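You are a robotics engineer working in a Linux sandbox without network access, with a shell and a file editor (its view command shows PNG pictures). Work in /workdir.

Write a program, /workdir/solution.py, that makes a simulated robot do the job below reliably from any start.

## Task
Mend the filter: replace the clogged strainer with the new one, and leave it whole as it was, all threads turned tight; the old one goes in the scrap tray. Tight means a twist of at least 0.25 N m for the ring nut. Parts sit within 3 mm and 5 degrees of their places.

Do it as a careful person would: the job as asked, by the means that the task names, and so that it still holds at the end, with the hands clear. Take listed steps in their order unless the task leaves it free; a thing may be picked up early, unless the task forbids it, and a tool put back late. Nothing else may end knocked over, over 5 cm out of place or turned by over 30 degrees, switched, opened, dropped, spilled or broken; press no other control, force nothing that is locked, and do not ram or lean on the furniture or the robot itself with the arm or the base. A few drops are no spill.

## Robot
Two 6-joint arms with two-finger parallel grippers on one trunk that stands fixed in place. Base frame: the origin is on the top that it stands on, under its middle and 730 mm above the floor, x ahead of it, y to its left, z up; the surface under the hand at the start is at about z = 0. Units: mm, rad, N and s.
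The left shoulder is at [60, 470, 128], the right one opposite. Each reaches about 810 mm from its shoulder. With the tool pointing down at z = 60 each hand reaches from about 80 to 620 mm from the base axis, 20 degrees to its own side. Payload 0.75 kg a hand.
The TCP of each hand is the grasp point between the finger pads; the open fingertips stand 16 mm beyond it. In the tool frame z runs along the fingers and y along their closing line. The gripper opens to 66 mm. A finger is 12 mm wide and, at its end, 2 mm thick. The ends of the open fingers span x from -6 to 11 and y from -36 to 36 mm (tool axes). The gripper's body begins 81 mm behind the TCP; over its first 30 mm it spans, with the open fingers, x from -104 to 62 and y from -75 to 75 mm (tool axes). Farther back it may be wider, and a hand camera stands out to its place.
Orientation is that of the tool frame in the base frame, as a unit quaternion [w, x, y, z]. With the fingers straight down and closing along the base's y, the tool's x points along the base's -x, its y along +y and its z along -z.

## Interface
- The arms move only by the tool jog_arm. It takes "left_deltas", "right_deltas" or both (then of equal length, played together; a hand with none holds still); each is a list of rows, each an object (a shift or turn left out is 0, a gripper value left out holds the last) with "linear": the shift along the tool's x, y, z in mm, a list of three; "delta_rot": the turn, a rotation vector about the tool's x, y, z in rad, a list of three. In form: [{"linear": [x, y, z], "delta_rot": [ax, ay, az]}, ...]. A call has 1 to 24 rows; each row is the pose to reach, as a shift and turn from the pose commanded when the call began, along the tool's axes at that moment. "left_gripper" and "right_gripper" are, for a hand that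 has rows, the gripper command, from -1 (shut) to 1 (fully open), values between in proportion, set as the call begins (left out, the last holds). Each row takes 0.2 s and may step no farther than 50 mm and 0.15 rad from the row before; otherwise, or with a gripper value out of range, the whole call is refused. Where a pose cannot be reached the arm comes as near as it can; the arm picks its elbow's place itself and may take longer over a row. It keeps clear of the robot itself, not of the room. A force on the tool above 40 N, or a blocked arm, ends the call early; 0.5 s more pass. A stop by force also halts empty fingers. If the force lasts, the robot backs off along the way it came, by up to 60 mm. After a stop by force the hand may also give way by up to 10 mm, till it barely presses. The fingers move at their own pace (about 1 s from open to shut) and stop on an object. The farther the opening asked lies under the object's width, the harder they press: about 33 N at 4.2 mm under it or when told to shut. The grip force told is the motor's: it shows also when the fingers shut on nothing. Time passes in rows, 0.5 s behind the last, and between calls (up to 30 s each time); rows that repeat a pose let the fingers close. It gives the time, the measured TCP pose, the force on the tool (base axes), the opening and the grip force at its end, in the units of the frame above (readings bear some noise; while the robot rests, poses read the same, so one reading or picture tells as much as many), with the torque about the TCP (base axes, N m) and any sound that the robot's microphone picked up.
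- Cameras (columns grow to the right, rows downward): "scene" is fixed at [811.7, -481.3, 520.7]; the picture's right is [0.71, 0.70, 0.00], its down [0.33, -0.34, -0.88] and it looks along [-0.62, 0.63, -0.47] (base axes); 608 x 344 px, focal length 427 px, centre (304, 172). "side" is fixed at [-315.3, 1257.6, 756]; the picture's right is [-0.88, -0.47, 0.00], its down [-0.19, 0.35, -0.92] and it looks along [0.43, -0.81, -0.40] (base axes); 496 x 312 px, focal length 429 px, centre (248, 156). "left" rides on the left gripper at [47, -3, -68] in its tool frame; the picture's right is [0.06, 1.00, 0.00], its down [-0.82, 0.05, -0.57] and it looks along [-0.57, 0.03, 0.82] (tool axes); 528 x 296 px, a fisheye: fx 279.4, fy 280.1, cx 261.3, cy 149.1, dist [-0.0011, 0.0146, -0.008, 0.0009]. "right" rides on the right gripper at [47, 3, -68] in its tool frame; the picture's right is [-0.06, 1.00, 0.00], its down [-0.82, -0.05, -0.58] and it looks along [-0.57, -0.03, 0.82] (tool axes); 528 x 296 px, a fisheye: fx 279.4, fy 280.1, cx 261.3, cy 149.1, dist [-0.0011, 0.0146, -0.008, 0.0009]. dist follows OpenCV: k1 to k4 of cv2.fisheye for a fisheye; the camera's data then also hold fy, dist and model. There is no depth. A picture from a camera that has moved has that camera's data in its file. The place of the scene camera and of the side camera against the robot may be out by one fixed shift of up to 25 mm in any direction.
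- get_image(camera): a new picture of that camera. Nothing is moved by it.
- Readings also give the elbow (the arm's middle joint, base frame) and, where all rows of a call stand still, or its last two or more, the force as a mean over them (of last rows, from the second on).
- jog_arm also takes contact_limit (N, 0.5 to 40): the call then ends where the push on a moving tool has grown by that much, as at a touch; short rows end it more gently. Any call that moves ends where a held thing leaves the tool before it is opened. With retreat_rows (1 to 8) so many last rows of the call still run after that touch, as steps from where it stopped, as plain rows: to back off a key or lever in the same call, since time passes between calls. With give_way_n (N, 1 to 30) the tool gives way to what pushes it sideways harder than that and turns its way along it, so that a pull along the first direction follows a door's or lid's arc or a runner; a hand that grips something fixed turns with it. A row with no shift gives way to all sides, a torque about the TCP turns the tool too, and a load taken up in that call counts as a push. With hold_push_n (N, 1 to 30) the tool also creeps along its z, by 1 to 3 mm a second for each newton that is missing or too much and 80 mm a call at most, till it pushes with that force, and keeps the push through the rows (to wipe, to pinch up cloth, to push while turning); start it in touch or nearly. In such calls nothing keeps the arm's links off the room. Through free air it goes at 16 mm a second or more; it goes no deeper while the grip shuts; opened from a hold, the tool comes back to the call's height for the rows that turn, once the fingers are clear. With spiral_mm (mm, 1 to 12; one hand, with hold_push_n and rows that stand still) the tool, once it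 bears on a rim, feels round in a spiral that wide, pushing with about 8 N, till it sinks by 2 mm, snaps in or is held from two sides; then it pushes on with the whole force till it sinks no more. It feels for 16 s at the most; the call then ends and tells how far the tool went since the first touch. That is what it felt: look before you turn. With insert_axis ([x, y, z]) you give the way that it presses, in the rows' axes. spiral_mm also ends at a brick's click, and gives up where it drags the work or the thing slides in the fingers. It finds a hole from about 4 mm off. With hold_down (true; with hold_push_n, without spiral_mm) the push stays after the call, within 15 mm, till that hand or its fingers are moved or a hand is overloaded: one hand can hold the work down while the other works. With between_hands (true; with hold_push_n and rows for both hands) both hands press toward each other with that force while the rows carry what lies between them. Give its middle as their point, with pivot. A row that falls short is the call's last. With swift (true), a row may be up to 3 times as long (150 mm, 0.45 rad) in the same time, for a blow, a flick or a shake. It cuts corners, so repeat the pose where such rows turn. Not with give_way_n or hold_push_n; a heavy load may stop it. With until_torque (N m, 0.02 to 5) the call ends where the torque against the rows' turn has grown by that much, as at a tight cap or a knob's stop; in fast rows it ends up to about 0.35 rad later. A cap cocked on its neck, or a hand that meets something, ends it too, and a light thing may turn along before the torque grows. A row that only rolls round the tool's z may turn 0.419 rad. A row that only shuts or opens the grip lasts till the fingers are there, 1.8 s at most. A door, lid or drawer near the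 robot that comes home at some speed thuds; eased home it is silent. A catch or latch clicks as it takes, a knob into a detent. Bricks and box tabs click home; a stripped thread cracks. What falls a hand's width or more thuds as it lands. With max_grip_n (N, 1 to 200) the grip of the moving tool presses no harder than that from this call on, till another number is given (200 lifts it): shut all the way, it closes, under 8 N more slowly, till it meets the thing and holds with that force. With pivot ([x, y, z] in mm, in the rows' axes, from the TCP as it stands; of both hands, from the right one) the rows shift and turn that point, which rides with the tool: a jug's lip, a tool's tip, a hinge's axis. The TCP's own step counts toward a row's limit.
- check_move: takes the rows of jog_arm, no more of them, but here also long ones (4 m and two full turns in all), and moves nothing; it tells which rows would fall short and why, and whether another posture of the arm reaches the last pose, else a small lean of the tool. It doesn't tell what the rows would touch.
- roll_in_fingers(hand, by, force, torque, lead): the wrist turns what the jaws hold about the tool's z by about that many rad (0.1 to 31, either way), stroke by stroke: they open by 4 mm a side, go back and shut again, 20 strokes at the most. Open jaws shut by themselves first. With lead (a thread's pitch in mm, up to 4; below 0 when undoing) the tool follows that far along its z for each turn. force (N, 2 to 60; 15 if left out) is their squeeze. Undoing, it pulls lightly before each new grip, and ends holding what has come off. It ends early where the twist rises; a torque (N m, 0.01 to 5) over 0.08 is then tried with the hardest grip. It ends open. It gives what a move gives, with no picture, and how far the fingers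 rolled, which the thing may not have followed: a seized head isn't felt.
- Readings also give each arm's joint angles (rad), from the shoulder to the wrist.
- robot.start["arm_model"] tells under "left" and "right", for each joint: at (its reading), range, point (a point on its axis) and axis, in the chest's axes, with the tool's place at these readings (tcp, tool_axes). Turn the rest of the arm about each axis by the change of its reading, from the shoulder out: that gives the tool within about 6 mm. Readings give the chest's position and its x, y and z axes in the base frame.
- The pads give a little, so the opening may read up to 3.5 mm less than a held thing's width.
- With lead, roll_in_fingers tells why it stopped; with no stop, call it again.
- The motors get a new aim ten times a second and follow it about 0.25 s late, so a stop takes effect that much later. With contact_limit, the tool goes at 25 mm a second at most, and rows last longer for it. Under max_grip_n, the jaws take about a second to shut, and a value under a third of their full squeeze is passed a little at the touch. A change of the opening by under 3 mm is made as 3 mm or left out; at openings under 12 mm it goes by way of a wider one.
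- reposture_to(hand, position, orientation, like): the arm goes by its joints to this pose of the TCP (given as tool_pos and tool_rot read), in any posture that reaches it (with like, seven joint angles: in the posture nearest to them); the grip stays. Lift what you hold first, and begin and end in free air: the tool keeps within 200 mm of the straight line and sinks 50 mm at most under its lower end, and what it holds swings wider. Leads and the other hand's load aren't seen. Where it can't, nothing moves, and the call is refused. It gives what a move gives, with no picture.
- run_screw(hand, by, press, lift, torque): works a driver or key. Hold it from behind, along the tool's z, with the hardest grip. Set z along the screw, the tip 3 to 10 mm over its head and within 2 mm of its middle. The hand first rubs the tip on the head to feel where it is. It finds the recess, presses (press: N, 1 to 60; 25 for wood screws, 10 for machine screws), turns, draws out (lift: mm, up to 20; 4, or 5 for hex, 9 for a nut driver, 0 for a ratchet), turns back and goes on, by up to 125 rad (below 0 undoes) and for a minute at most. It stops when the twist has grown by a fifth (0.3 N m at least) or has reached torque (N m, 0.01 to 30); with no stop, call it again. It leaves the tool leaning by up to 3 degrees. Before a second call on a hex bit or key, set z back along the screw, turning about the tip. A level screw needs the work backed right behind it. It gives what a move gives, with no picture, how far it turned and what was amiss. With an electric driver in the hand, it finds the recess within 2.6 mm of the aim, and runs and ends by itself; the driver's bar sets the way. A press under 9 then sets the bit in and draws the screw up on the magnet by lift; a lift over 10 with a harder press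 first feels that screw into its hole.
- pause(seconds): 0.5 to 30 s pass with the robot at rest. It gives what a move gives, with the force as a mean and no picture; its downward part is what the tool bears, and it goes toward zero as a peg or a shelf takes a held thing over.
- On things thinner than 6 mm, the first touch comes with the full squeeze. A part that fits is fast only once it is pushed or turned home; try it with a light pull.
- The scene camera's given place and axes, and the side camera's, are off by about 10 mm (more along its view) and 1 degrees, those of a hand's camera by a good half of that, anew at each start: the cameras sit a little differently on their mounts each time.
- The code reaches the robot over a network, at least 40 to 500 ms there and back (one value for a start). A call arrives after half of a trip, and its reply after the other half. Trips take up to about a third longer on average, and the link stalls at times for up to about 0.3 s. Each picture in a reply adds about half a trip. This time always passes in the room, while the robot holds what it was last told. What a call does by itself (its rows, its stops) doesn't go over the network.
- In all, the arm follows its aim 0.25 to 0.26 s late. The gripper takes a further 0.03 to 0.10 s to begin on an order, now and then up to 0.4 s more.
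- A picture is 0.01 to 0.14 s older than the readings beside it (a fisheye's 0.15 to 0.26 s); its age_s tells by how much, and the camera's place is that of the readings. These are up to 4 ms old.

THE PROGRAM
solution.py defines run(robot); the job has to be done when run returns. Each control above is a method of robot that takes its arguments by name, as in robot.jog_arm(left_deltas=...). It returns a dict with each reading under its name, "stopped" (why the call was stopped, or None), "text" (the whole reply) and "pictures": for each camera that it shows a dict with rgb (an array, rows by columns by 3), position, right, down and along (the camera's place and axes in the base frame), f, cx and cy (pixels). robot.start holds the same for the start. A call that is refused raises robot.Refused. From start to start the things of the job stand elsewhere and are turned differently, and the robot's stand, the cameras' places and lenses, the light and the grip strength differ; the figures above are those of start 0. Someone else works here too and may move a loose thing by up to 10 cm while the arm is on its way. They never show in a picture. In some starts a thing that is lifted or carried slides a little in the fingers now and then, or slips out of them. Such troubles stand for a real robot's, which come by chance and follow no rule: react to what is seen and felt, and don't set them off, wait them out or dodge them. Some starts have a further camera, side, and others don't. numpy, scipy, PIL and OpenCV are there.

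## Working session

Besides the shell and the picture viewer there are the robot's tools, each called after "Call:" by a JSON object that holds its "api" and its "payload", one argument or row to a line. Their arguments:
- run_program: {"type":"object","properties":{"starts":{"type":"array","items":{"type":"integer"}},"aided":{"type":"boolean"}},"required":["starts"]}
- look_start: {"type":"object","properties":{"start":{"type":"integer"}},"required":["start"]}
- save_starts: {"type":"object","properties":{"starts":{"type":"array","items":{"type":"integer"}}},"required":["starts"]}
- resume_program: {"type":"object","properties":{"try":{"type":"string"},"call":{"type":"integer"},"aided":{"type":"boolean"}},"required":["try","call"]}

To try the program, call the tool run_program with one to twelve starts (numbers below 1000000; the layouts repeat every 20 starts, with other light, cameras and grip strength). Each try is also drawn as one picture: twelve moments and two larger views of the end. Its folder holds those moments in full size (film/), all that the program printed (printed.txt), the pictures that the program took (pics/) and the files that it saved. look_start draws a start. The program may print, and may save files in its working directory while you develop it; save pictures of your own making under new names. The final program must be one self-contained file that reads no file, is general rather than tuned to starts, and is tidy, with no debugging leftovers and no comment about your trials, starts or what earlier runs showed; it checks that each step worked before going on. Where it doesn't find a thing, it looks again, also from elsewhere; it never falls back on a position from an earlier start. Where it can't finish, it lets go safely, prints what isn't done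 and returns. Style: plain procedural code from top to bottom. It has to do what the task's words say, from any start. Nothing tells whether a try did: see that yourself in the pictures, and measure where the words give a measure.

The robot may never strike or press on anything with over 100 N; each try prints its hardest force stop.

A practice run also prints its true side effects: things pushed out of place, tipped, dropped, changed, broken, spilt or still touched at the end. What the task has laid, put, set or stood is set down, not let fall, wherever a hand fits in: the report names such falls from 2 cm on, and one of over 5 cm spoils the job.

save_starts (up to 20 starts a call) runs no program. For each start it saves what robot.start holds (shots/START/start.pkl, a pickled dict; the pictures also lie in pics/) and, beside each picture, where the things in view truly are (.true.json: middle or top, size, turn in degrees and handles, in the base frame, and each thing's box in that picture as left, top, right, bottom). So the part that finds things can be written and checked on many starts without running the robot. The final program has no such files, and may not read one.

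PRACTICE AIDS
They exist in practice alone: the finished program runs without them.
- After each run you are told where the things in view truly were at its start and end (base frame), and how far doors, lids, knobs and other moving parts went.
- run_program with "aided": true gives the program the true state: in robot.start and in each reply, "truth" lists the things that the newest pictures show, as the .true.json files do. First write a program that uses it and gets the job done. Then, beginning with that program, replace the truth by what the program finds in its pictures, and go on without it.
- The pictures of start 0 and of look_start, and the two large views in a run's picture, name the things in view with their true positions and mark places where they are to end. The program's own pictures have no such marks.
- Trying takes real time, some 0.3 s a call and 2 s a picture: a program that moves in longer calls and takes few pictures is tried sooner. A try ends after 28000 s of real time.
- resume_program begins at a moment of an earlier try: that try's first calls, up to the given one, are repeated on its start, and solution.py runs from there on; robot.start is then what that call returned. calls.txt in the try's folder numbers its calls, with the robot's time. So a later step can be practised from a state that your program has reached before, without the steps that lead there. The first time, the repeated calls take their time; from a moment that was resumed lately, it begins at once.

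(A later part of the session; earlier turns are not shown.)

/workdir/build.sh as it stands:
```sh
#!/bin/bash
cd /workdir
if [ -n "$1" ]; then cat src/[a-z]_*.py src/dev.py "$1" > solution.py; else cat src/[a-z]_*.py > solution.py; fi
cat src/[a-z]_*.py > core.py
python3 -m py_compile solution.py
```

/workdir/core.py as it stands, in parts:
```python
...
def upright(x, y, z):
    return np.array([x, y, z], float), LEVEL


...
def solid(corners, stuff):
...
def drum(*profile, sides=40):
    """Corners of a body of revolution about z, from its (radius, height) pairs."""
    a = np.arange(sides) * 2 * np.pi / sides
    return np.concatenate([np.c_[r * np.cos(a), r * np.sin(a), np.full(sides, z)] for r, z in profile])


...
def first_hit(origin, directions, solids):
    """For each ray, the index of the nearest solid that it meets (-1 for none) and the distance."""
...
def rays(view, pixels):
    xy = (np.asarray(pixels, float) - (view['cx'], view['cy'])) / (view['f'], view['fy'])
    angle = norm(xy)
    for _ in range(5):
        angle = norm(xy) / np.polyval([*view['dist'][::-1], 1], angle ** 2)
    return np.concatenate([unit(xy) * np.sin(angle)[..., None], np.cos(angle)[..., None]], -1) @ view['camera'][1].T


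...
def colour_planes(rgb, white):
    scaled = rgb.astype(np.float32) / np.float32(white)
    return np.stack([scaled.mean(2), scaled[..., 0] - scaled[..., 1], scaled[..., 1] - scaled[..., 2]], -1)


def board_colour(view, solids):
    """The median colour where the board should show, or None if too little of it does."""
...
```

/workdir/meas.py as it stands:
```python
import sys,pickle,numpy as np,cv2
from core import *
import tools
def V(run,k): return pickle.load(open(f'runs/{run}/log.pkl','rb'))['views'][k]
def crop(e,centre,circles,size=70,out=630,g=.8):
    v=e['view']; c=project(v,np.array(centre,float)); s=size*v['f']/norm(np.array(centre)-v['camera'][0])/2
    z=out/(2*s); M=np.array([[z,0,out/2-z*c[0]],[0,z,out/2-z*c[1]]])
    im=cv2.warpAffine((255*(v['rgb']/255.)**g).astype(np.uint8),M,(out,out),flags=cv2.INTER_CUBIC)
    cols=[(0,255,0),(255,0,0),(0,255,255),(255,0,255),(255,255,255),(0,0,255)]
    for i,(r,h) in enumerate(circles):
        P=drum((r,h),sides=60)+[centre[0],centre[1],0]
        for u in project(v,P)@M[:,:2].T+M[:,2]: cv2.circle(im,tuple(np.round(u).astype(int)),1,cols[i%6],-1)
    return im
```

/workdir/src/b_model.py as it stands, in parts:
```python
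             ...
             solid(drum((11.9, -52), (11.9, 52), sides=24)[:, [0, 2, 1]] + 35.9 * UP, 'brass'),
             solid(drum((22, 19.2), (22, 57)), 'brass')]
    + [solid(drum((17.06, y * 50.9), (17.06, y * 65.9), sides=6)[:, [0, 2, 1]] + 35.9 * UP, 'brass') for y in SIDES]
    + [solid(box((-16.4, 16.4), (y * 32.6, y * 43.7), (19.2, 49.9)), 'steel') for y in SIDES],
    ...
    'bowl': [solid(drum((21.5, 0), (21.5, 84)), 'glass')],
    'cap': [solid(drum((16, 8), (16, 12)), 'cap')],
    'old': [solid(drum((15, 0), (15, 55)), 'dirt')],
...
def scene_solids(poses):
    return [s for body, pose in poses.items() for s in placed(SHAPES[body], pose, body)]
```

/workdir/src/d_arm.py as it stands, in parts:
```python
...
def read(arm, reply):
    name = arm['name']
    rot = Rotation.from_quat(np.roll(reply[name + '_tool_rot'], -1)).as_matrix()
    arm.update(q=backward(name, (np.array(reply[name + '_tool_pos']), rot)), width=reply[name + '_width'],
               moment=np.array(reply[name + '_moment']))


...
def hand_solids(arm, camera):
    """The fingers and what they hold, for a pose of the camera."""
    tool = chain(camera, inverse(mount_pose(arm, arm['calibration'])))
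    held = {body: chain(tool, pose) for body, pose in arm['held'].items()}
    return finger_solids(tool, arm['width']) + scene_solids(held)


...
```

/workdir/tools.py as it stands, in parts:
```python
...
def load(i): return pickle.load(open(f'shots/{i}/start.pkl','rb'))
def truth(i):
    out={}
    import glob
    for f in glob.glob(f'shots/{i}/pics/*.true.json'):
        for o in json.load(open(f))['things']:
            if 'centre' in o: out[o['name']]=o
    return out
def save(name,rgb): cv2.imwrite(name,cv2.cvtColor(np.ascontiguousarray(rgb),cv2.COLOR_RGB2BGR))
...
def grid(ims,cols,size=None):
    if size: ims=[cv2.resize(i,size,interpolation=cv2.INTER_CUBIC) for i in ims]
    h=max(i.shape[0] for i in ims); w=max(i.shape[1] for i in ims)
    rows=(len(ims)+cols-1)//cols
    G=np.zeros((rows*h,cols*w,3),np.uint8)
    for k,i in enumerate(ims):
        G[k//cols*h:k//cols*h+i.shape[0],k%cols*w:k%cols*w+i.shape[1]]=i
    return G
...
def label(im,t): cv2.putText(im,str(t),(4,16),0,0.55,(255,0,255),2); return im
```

View /workdir/v/a.png

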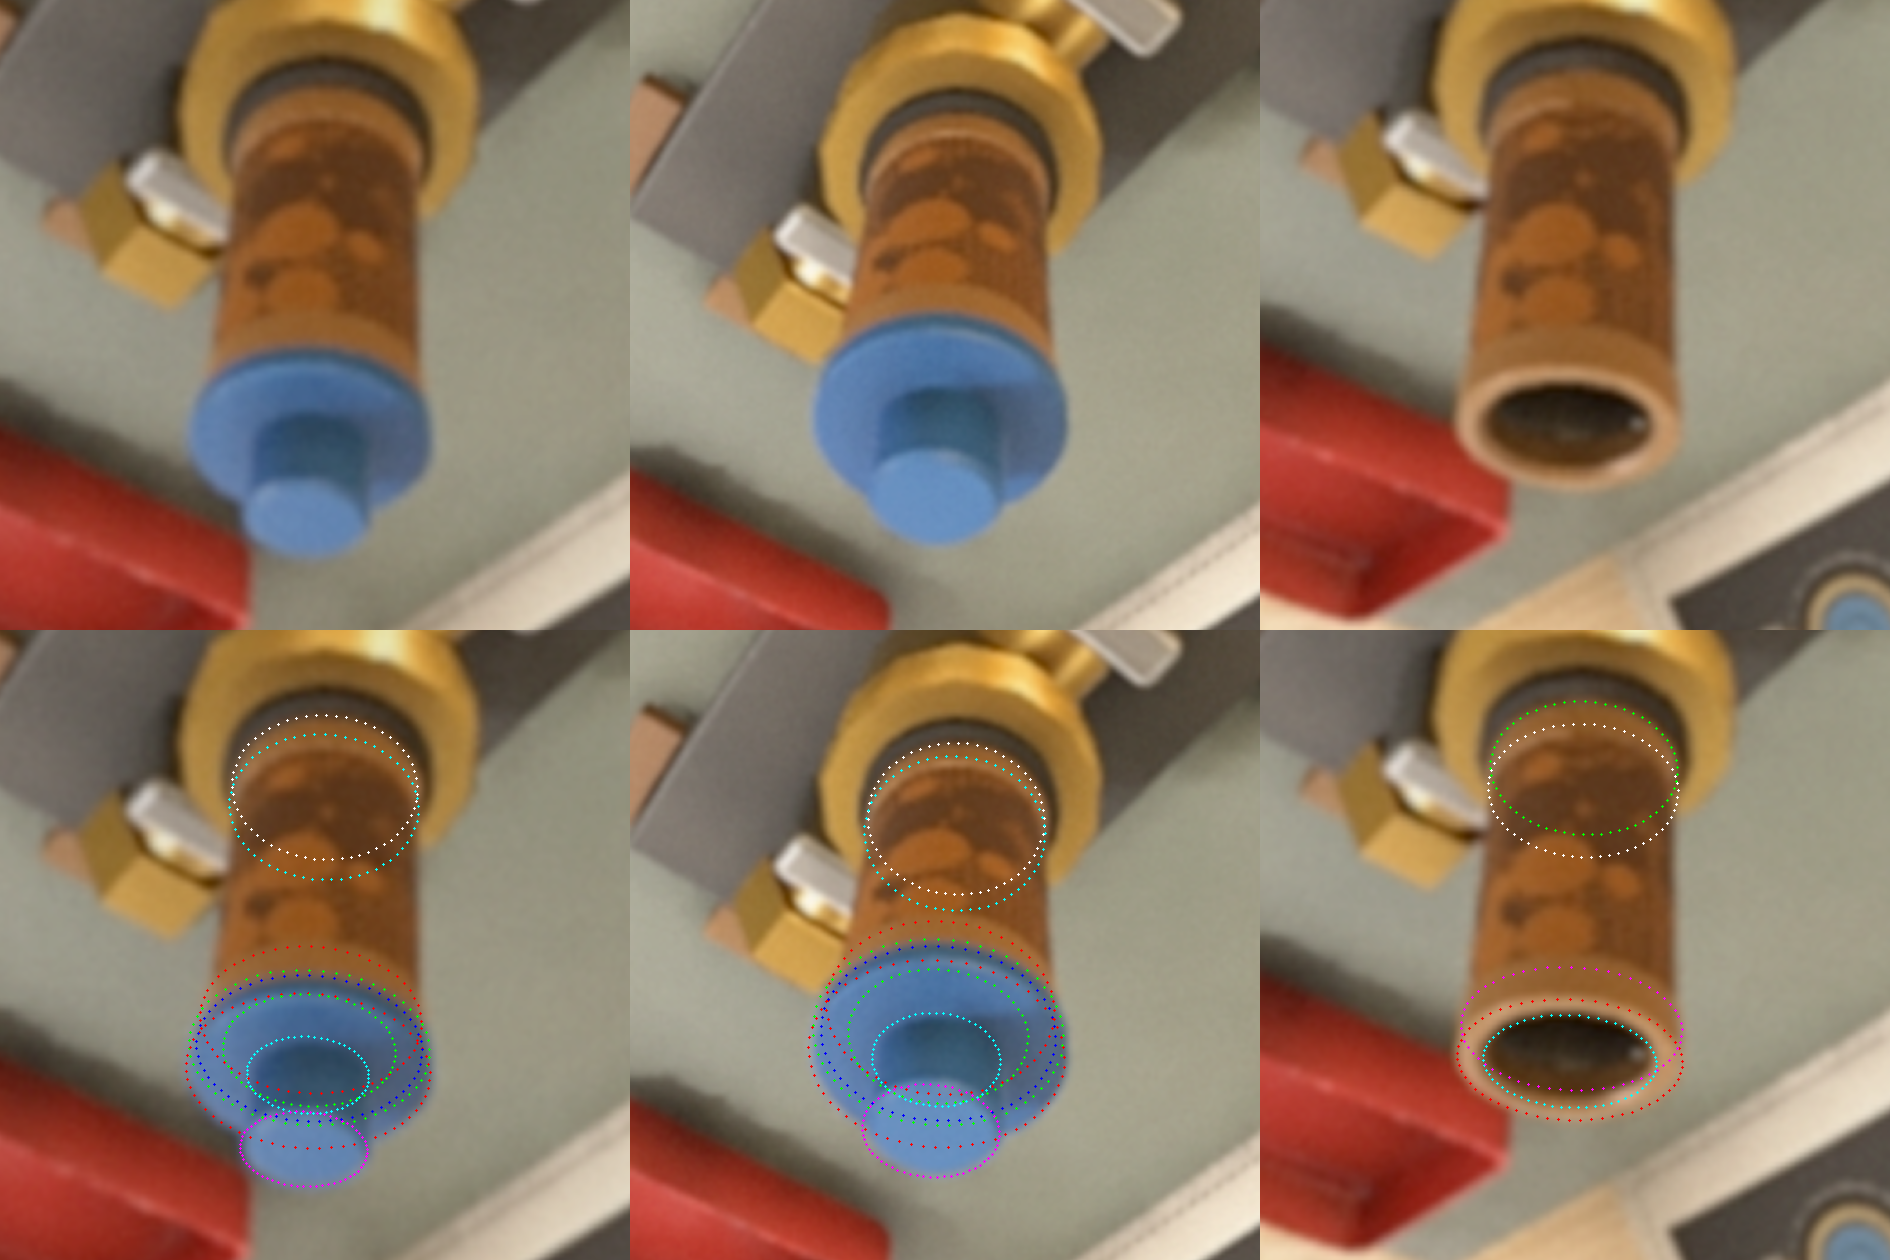

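View /workdir/v/b.png

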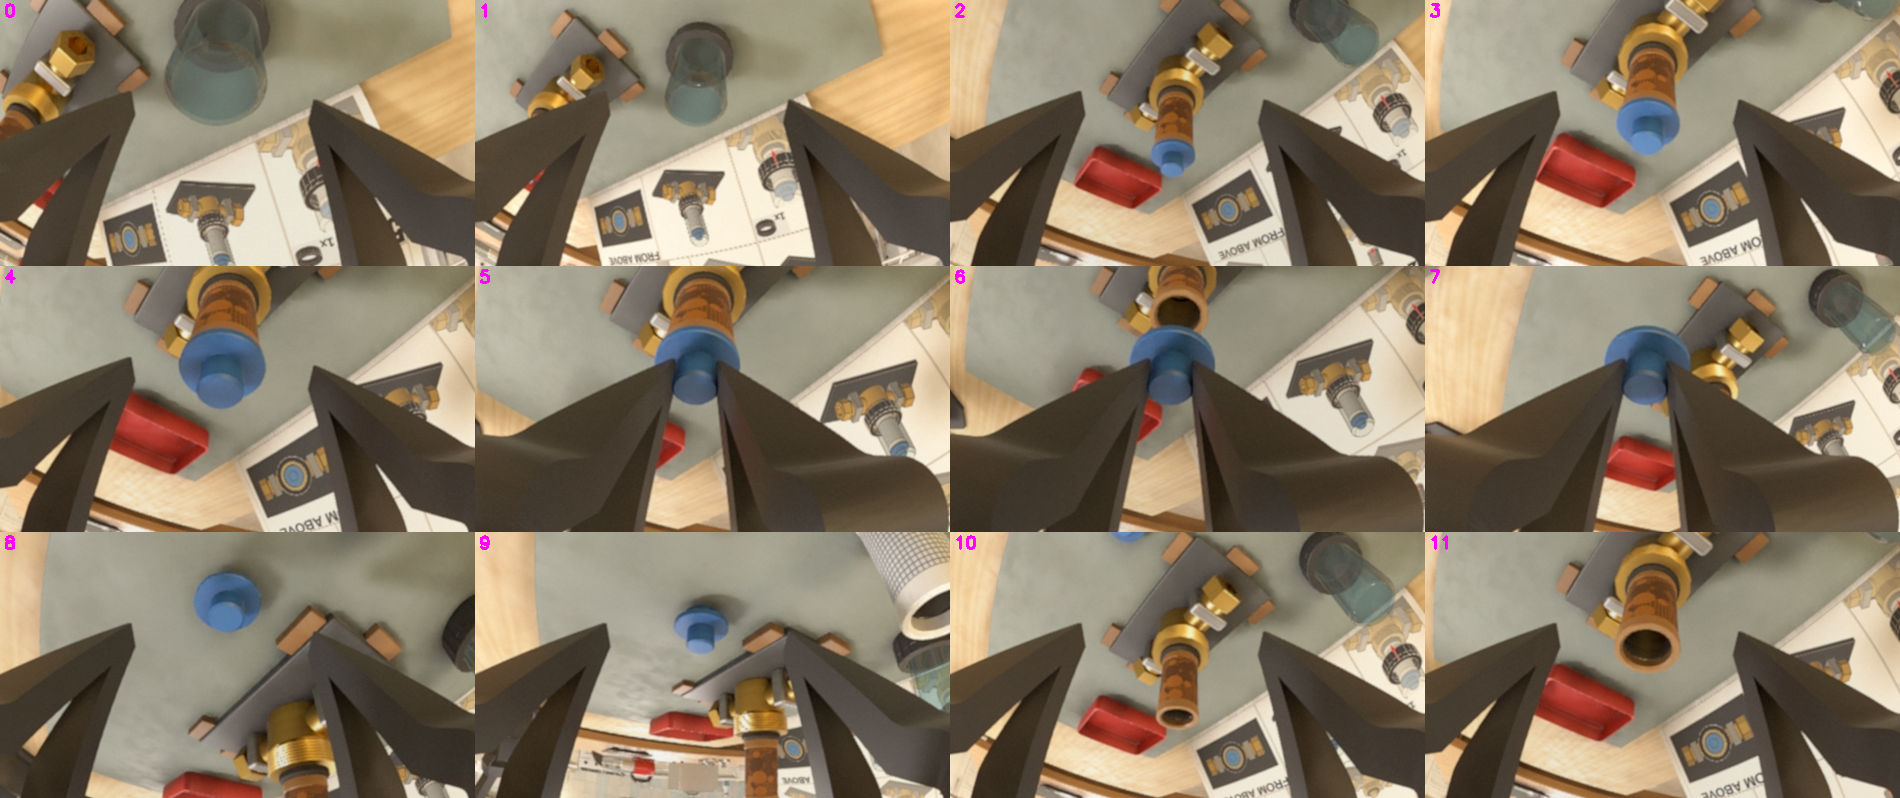

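```bash
cd /workdir
python3 - <<'EOF'
import tools,numpy as np
ims=[]
for i in range(20):
    s=tools.load(i); ims.append(tools.label(s['pictures']['scene']['rgb'].copy(),i))
    t=tools.truth(i); F=np.array(t['ring nut']['centre']); 
    print(i,F[:2],np.array(t['strainer']['centre'])[:2]-F[:2],np.array(t['scrap tray']['centre'])[:2]-F[:2],s['pictures']['scene']['position'],list(s['pictures']), np.round(s['left_tool_pos']),np.round(s['right_tool_pos']))
tools.save('v/a.png',tools.grid(ims,4,(480,272)))
EOF
```

```text
0 [375.  20.] [-78. 167.] [  40. -215.] [ 811.7 -481.3  520.7] ['scene', 'right', 'left', 'side'] [320. 149. 266.] [ 338. -102.  265.]
1 [275. -30.] [93. 25.] [  40. -215.] [-260.6  414.9  470.8] ['scene', 'right', 'left', 'side'] [338. 100. 264.] [ 338. -244.  266.]
2 [375.  70.] [-79. -59.] [  40. -215.] [   14.2 -1000.2   612. ] ['scene', 'right', 'left', 'side'] [319. 152. 265.] [ 333. -117.  265.]
3 [375.  70.] [-76. -56.] [  40. -215.] [ 67.1 720.1 427.7] ['scene', 'right', 'left', 'side'] [314. 162. 266.] [ 326. -133.  265.]
4 [275.  20.] [-45. 199.] [  40. -215.] [-241.4 -516.7  506.9] ['scene', 'right', 'left', 'side'] [305. 178. 266.] [ 327. -131.  266.]
5 [275. -30.] [-33. 154.] [  40. -215.] [-167.7  553.8  396.2] ['scene', 'right', 'left', 'side'] [343.  84. 265.] [ 260. -126.  297.]
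6 [325.  20.] [ 39. 184.] [  40. -215.] [ -162.5 -1349.8   657.7] ['scene', 'right', 'left', 'side'] [323. 142. 266.] [341. -88. 264.]
7 [375.  20.] [ 22. 134.] [  40. -215.] [147.5 680.3 329.7] ['scene', 'right', 'left', 'side'] [324. 138. 265.] [ 269. -105.  289.]
8 [375.  20.] [-51. 152.] [  40. -215.] [  67.2 -702.6  420.7] ['scene', 'right', 'left', 'side'] [312. 167. 266.] [ 318. -151.  266.]
9 [275. -30.] [ 32. 115.] [  40. -215.] [-241.3  444.8  445.5] ['scene', 'right', 'left', 'side'] [339.  98. 265.] [ 316. -158.  266.]
10 [275.  20.] [-77. 149.] [  40. -215.] [-304.1  493.1  482.2] ['scene', 'right', 'left', 'side'] [323. 142. 265.] [ 317. -157.  266.]
11 [375. -80.] [ 90. -11.] [  40. -215.] [    1.8 -1069.2   490.1] ['scene', 'right', 'left', 'side'] [396. 470. 261.] [ 315. -274.  267.]
12 [325.  70.] [84. 89.] [  40. -215.] [102.1 723.  367.4] ['scene', 'right', 'left', 'side'] [293. 198. 266.] [284. -55. 265.]
13 [275.  20.] [ 63. 222.] [  40. -215.] [-462.4 -740.4  566.8] ['scene', 'right', 'left', 'side'] [315. 160. 266.] [ 326. -133.  265.]
14 [375.  70.] [82. -2.] [  40. -215.] [-179.8 -513.2  361.3] ['scene', 'right', 'left', 'side'] [304. 181. 310.] [282. -59. 265.]
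15 [275. -30.] [ 46. 216.] [  40. -215.] [-169.3  498.7  489.4] ['scene', 'right', 'left', 'side'] [271.  99. 288.] [ 310. -168.  266.]
16 [325. -80.] [ 14. 131.] [  40. -215.] [-687.2 1244.8  732.7] ['scene', 'right', 'left', 'side'] [396. 470. 260.] [ 337. -246.  266.]
17 [275.  20.] [87. 26.] [  40. -215.] [-233.2  521.8  399.7] ['scene', 'right', 'left', 'side'] [326. 135. 265.] [ 317. -155.  266.]
18 [375.  70.] [-12. 217.] [  40. -215.] [ 187.  -651.9  315. ] ['scene', 'right', 'left', 'side'] [294. 196. 266.] [ 338. -103.  265.]
19 [375. -30.] [-51. 161.] [  40. -215.] [   13.3 -1086.4   528.2] ['scene', 'right', 'left', 'side'] [332. 120. 266.] [ 316. -158.  266.]
```

View /workdir/v/a.png

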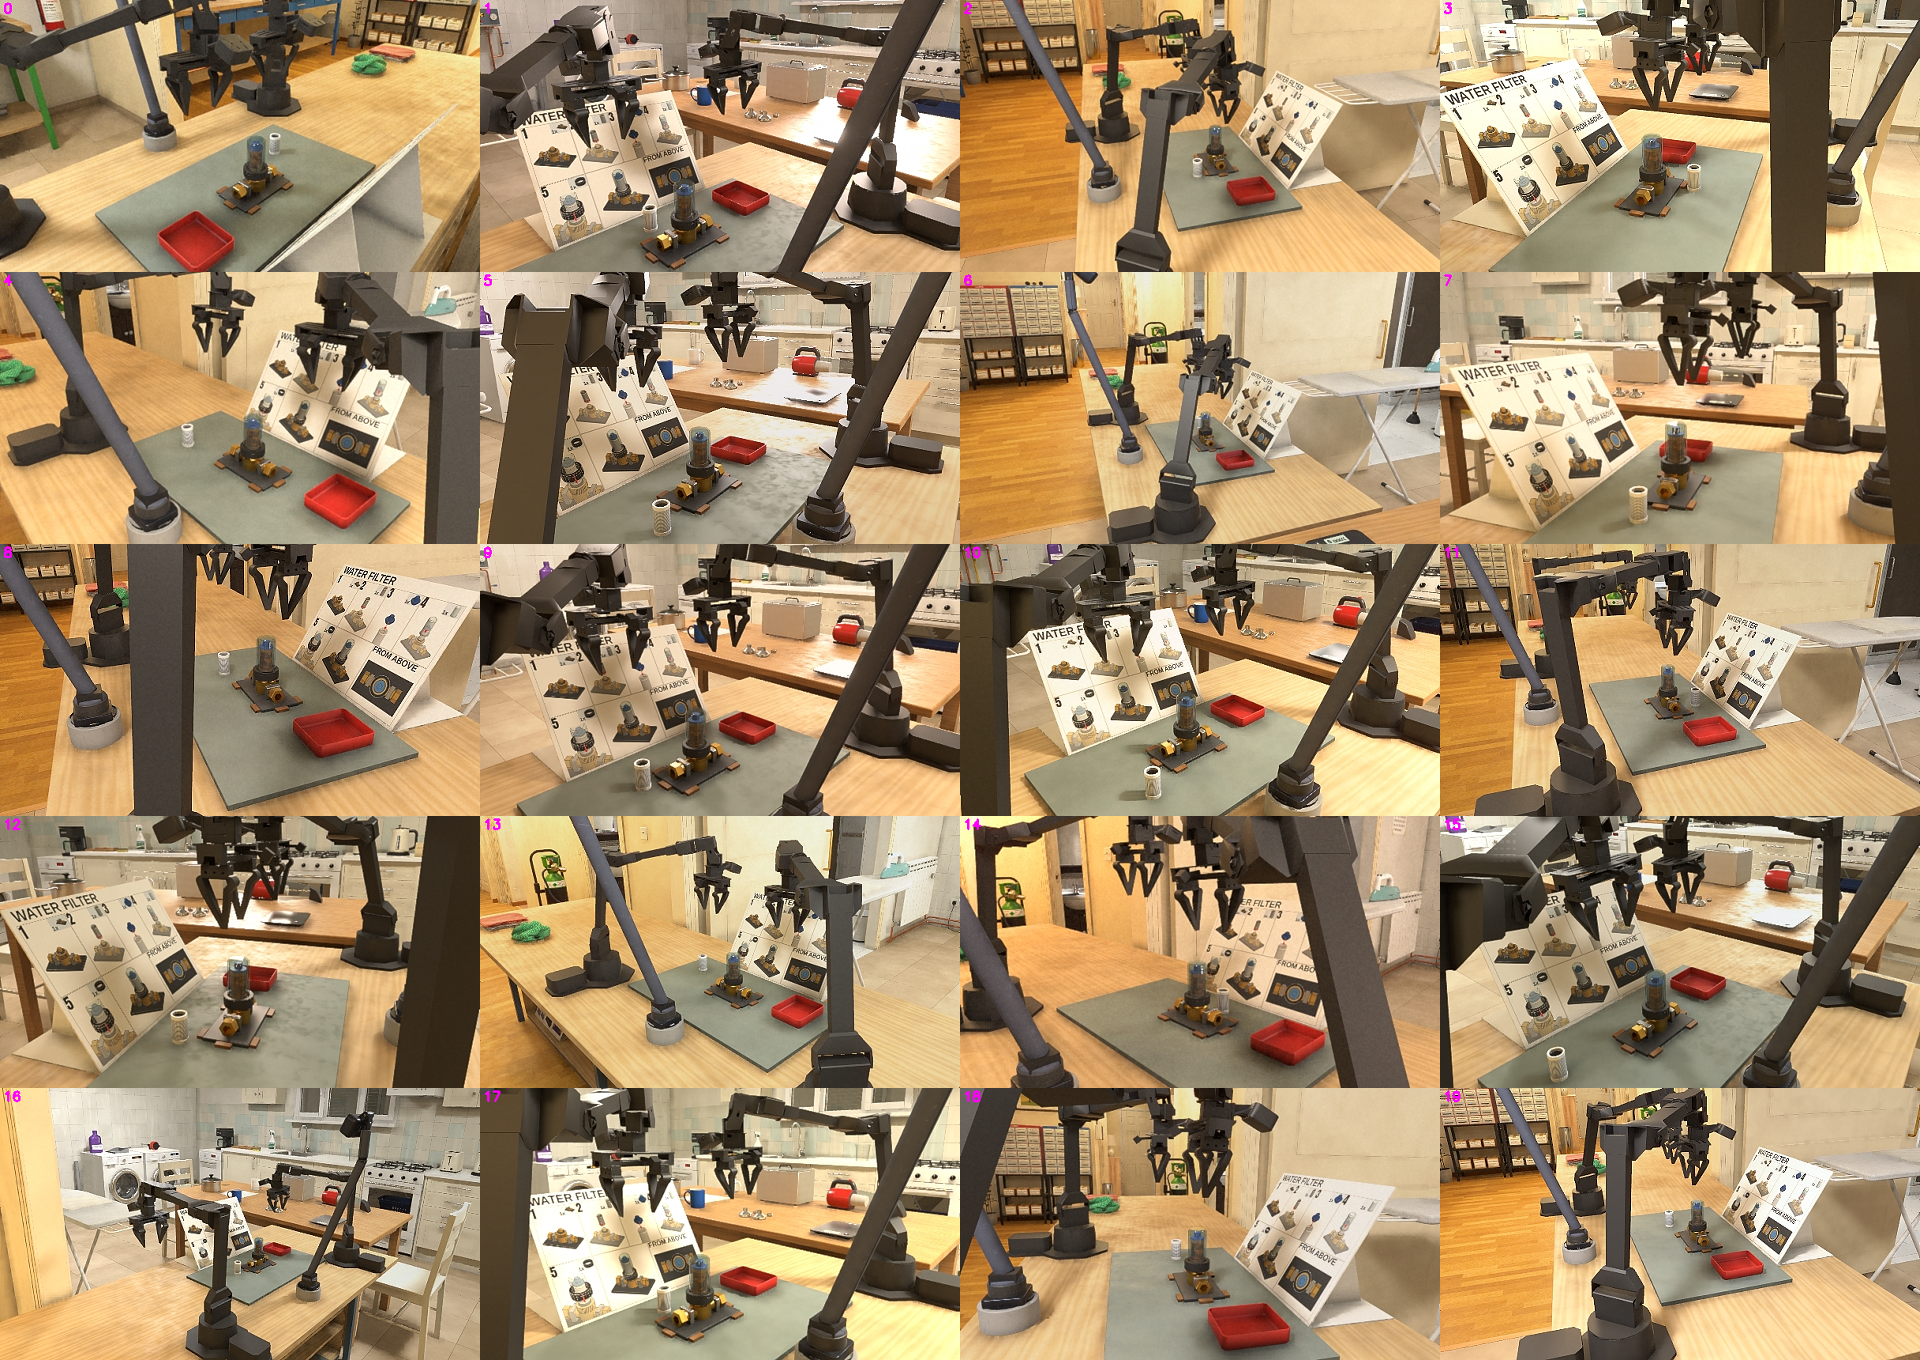

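```bash
cd /workdir && python3 - <<'EOF'
import re
s=open('src/b_model.py').read()
s=s.replace("""             solid(drum((22, 19.2), (22, 57)), 'brass')]
""","""             solid(drum((22, 19.2), (22, 52)), 'brass'), solid(drum((24.5, 52), (24.5, 66), (23.5, 67)), 'brass'),
             solid(drum((17, 67), (17, 71), (15, 73)), 'seal'), solid(drum((11, 73), (11, 82), (8, 85)), 'brass')]
""")
s=s.replace("""    'cap': [solid(drum((16, 8), (16, 12)), 'cap')],""","""    'cap': [solid(drum((8, 0), (11, 3), (11, 8)), 'cap'), solid(drum((16, 8), (16, 11)), 'cap'),
            solid(drum((8, 11), (8, 24)), 'cap')],""")
open('src/b_model.py','w').write(s)
EOF
./build.sh; cat > colstat.py <<'EOF'
from meas import *
import collections
def stats(entries,fix=None,drop=()):
    acc=collections.defaultdict(list)
    for e in entries:
        v=e['view']; job={k:p for k,p in e['job'].items() if k not in drop}
        if fix: job.update(fix)
        S=scene_solids(job)+hand_solids(e['arm'],v['camera'])
        g=np.stack(np.meshgrid(np.arange(0,528,2),np.arange(0,296,2)),-1)
        idx,_=first_hit(v['camera'][0],rays(v,g.reshape(-1,2)),S); idx=idx.reshape(g.shape[:2])
        white=board_colour(v,S)
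        if white is None: continue
        P=cv2.GaussianBlur(colour_planes(v['rgb'],white),(0,0),.7)[::2,::2]
        st=np.array([s['stuff'] for s in S]+['none'])[idx]
        for k in np.unique(st):
            m=cv2.erode((st==k).astype(np.uint8),np.ones((3,3)))>0
            if m.sum()>10: acc[k].append(P[m])
    for k,a in acc.items():
        A=np.concatenate(a); print('%7s n=%2d'%(k,len(a)),' '.join('[%5.2f %5.2f %5.2f]'%tuple(np.percentile(A[:,c],[10,50,90])) for c in range(3)))
def views(run): return pickle.load(open(f'runs/{run}/log.pkl','rb'))['views']
EOF
python3 - <<'EOF'
from colstat import *
L=views('010_start0'); stats([L[k] for k in (0,1,2,3,4,8,9,10,11)]+views('011_start0')[:4]+views('011_start0')[7:],dict(bowl=upright(58,146,12),nut=upright(58,146,12)))
print('assembled'); stats(views('007_start0')[:3],dict(cap=upright(0,0,120),old=upright(0,0,73)),drop=('bowl',))
E=views('009_start0')
ims=[crop(L[9],(-78,167,45),[(15,67),(15,12)],90),crop(L[0],(58,146,45),[(29,12),(29,33),(21.5,96),(21.5,33)],110),crop(L[1],(58,146,45),[(29,12),(29,33),(21.5,96),(21.5,33)],110),crop(views('011_start0')[9],(58,146,45),[(29,12),(29,33),(21.5,96),(21.5,33)],110),crop(L[9],(-96,57,22),[(11,12),(16,20),(16,23),(8,36)],60),crop(views('011_start0')[7],(40,-215,30),[(15,71)],200)]
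tools.save('v/a.png',tools.grid(ims,3))
EOF
```

```text
  board n=17 [ 0.79  1.00  1.17] [-0.02 -0.00  0.03] [-0.06 -0.01  0.05]
  brass n=17 [ 0.37  0.69  1.11] [ 0.15  0.31  0.40] [ 0.23  0.41  0.57]
  chock n=17 [ 0.55  0.78  0.94] [ 0.25  0.32  0.37] [ 0.11  0.19  0.27]
 finger n=17 [ 0.24  0.35  1.29] [ 0.03  0.06  0.12] [-0.03  0.03  0.09]
  glass n=14 [ 0.44  0.69  0.94] [-0.13 -0.04  0.02] [-0.08 -0.03  0.03]
    nut n=12 [ 0.18  0.31  0.50] [ 0.01  0.03  0.05] [-0.03 -0.01  0.02]
  paper n=17 [ 0.50  1.34  1.79] [ 0.02  0.07  0.19] [-0.17 -0.04  0.15]
  plate n=17 [ 0.39  0.56  0.74] [ 0.03  0.04  0.06] [-0.07 -0.02  0.03]
   seal n=14 [ 0.24  0.35  0.46] [ 0.02  0.03  0.06] [-0.06 -0.02  0.04]
  steel n=16 [ 0.38  0.93  1.21] [ 0.03  0.08  0.12] [-0.09  0.00  0.08]
  table n=17 [ 1.10  1.38  1.52] [ 0.16  0.27  0.35] [ 0.09  0.23  0.34]
    cap n=12 [ 0.46  0.69  0.96] [-0.29 -0.20 -0.13] [-0.62 -0.41 -0.25]
   dirt n=12 [ 0.22  0.49  0.78] [ 0.08  0.31  0.40] [ 0.05  0.19  0.29]
   tray n=10 [ 0.34  0.47  0.65] [ 0.53  0.71  0.88] [ 0.01  0.04  0.06]
   mesh n= 3 [ 0.76  1.13  1.46] [ 0.02  0.05  0.13] [-0.11 -0.03  0.12]
   none n= 4 [ 0.91  1.30  1.66] [ 0.03  0.15  0.26] [-0.01  0.09  0.34]
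assembled
  board n= 3 [ 0.78  1.00  1.14] [-0.01  0.00  0.03] [-0.07 -0.00  0.08]
  brass n= 3 [ 0.31  0.67  0.93] [ 0.12  0.29  0.34] [ 0.17  0.41  0.48]
    cap n= 2 [ 0.46  0.57  0.77] [-0.14 -0.05  0.00] [-0.35 -0.20 -0.10]
  chock n= 3 [ 0.58  0.72  0.85] [ 0.31  0.34  0.37] [ 0.15  0.22  0.25]
   dirt n= 3 [ 0.36  0.42  0.49] [ 0.07  0.14  0.20] [ 0.05  0.11  0.18]
 finger n= 3 [ 0.25  0.33  1.25] [ 0.03  0.06  0.13] [-0.03  0.03  0.10]
    nut n= 3 [ 0.25  0.36  0.49] [ 0.02  0.04  0.06] [-0.04  0.01  0.05]
  paper n= 3 [ 0.49  1.17  1.71] [ 0.03  0.08  0.22] [-0.14 -0.03  0.20]
  plate n= 3 [ 0.38  0.52  0.67] [ 0.03  0.04  0.05] [-0.06 -0.03  0.03]
  steel n= 3 [ 0.39  0.85  1.07] [ 0.03  0.08  0.10] [-0.06 -0.02  0.02]
  table n= 3 [ 1.16  1.40  1.55] [ 0.19  0.26  0.35] [ 0.12  0.18  0.34]
   tray n= 3 [ 0.33  0.47  0.72] [ 0.25  0.67  0.91] [-0.02  0.03  0.06]
   mesh n= 1 [ 0.31  1.21  1.78] [ 0.01  0.03  0.06] [-0.24 -0.16  0.05]
```

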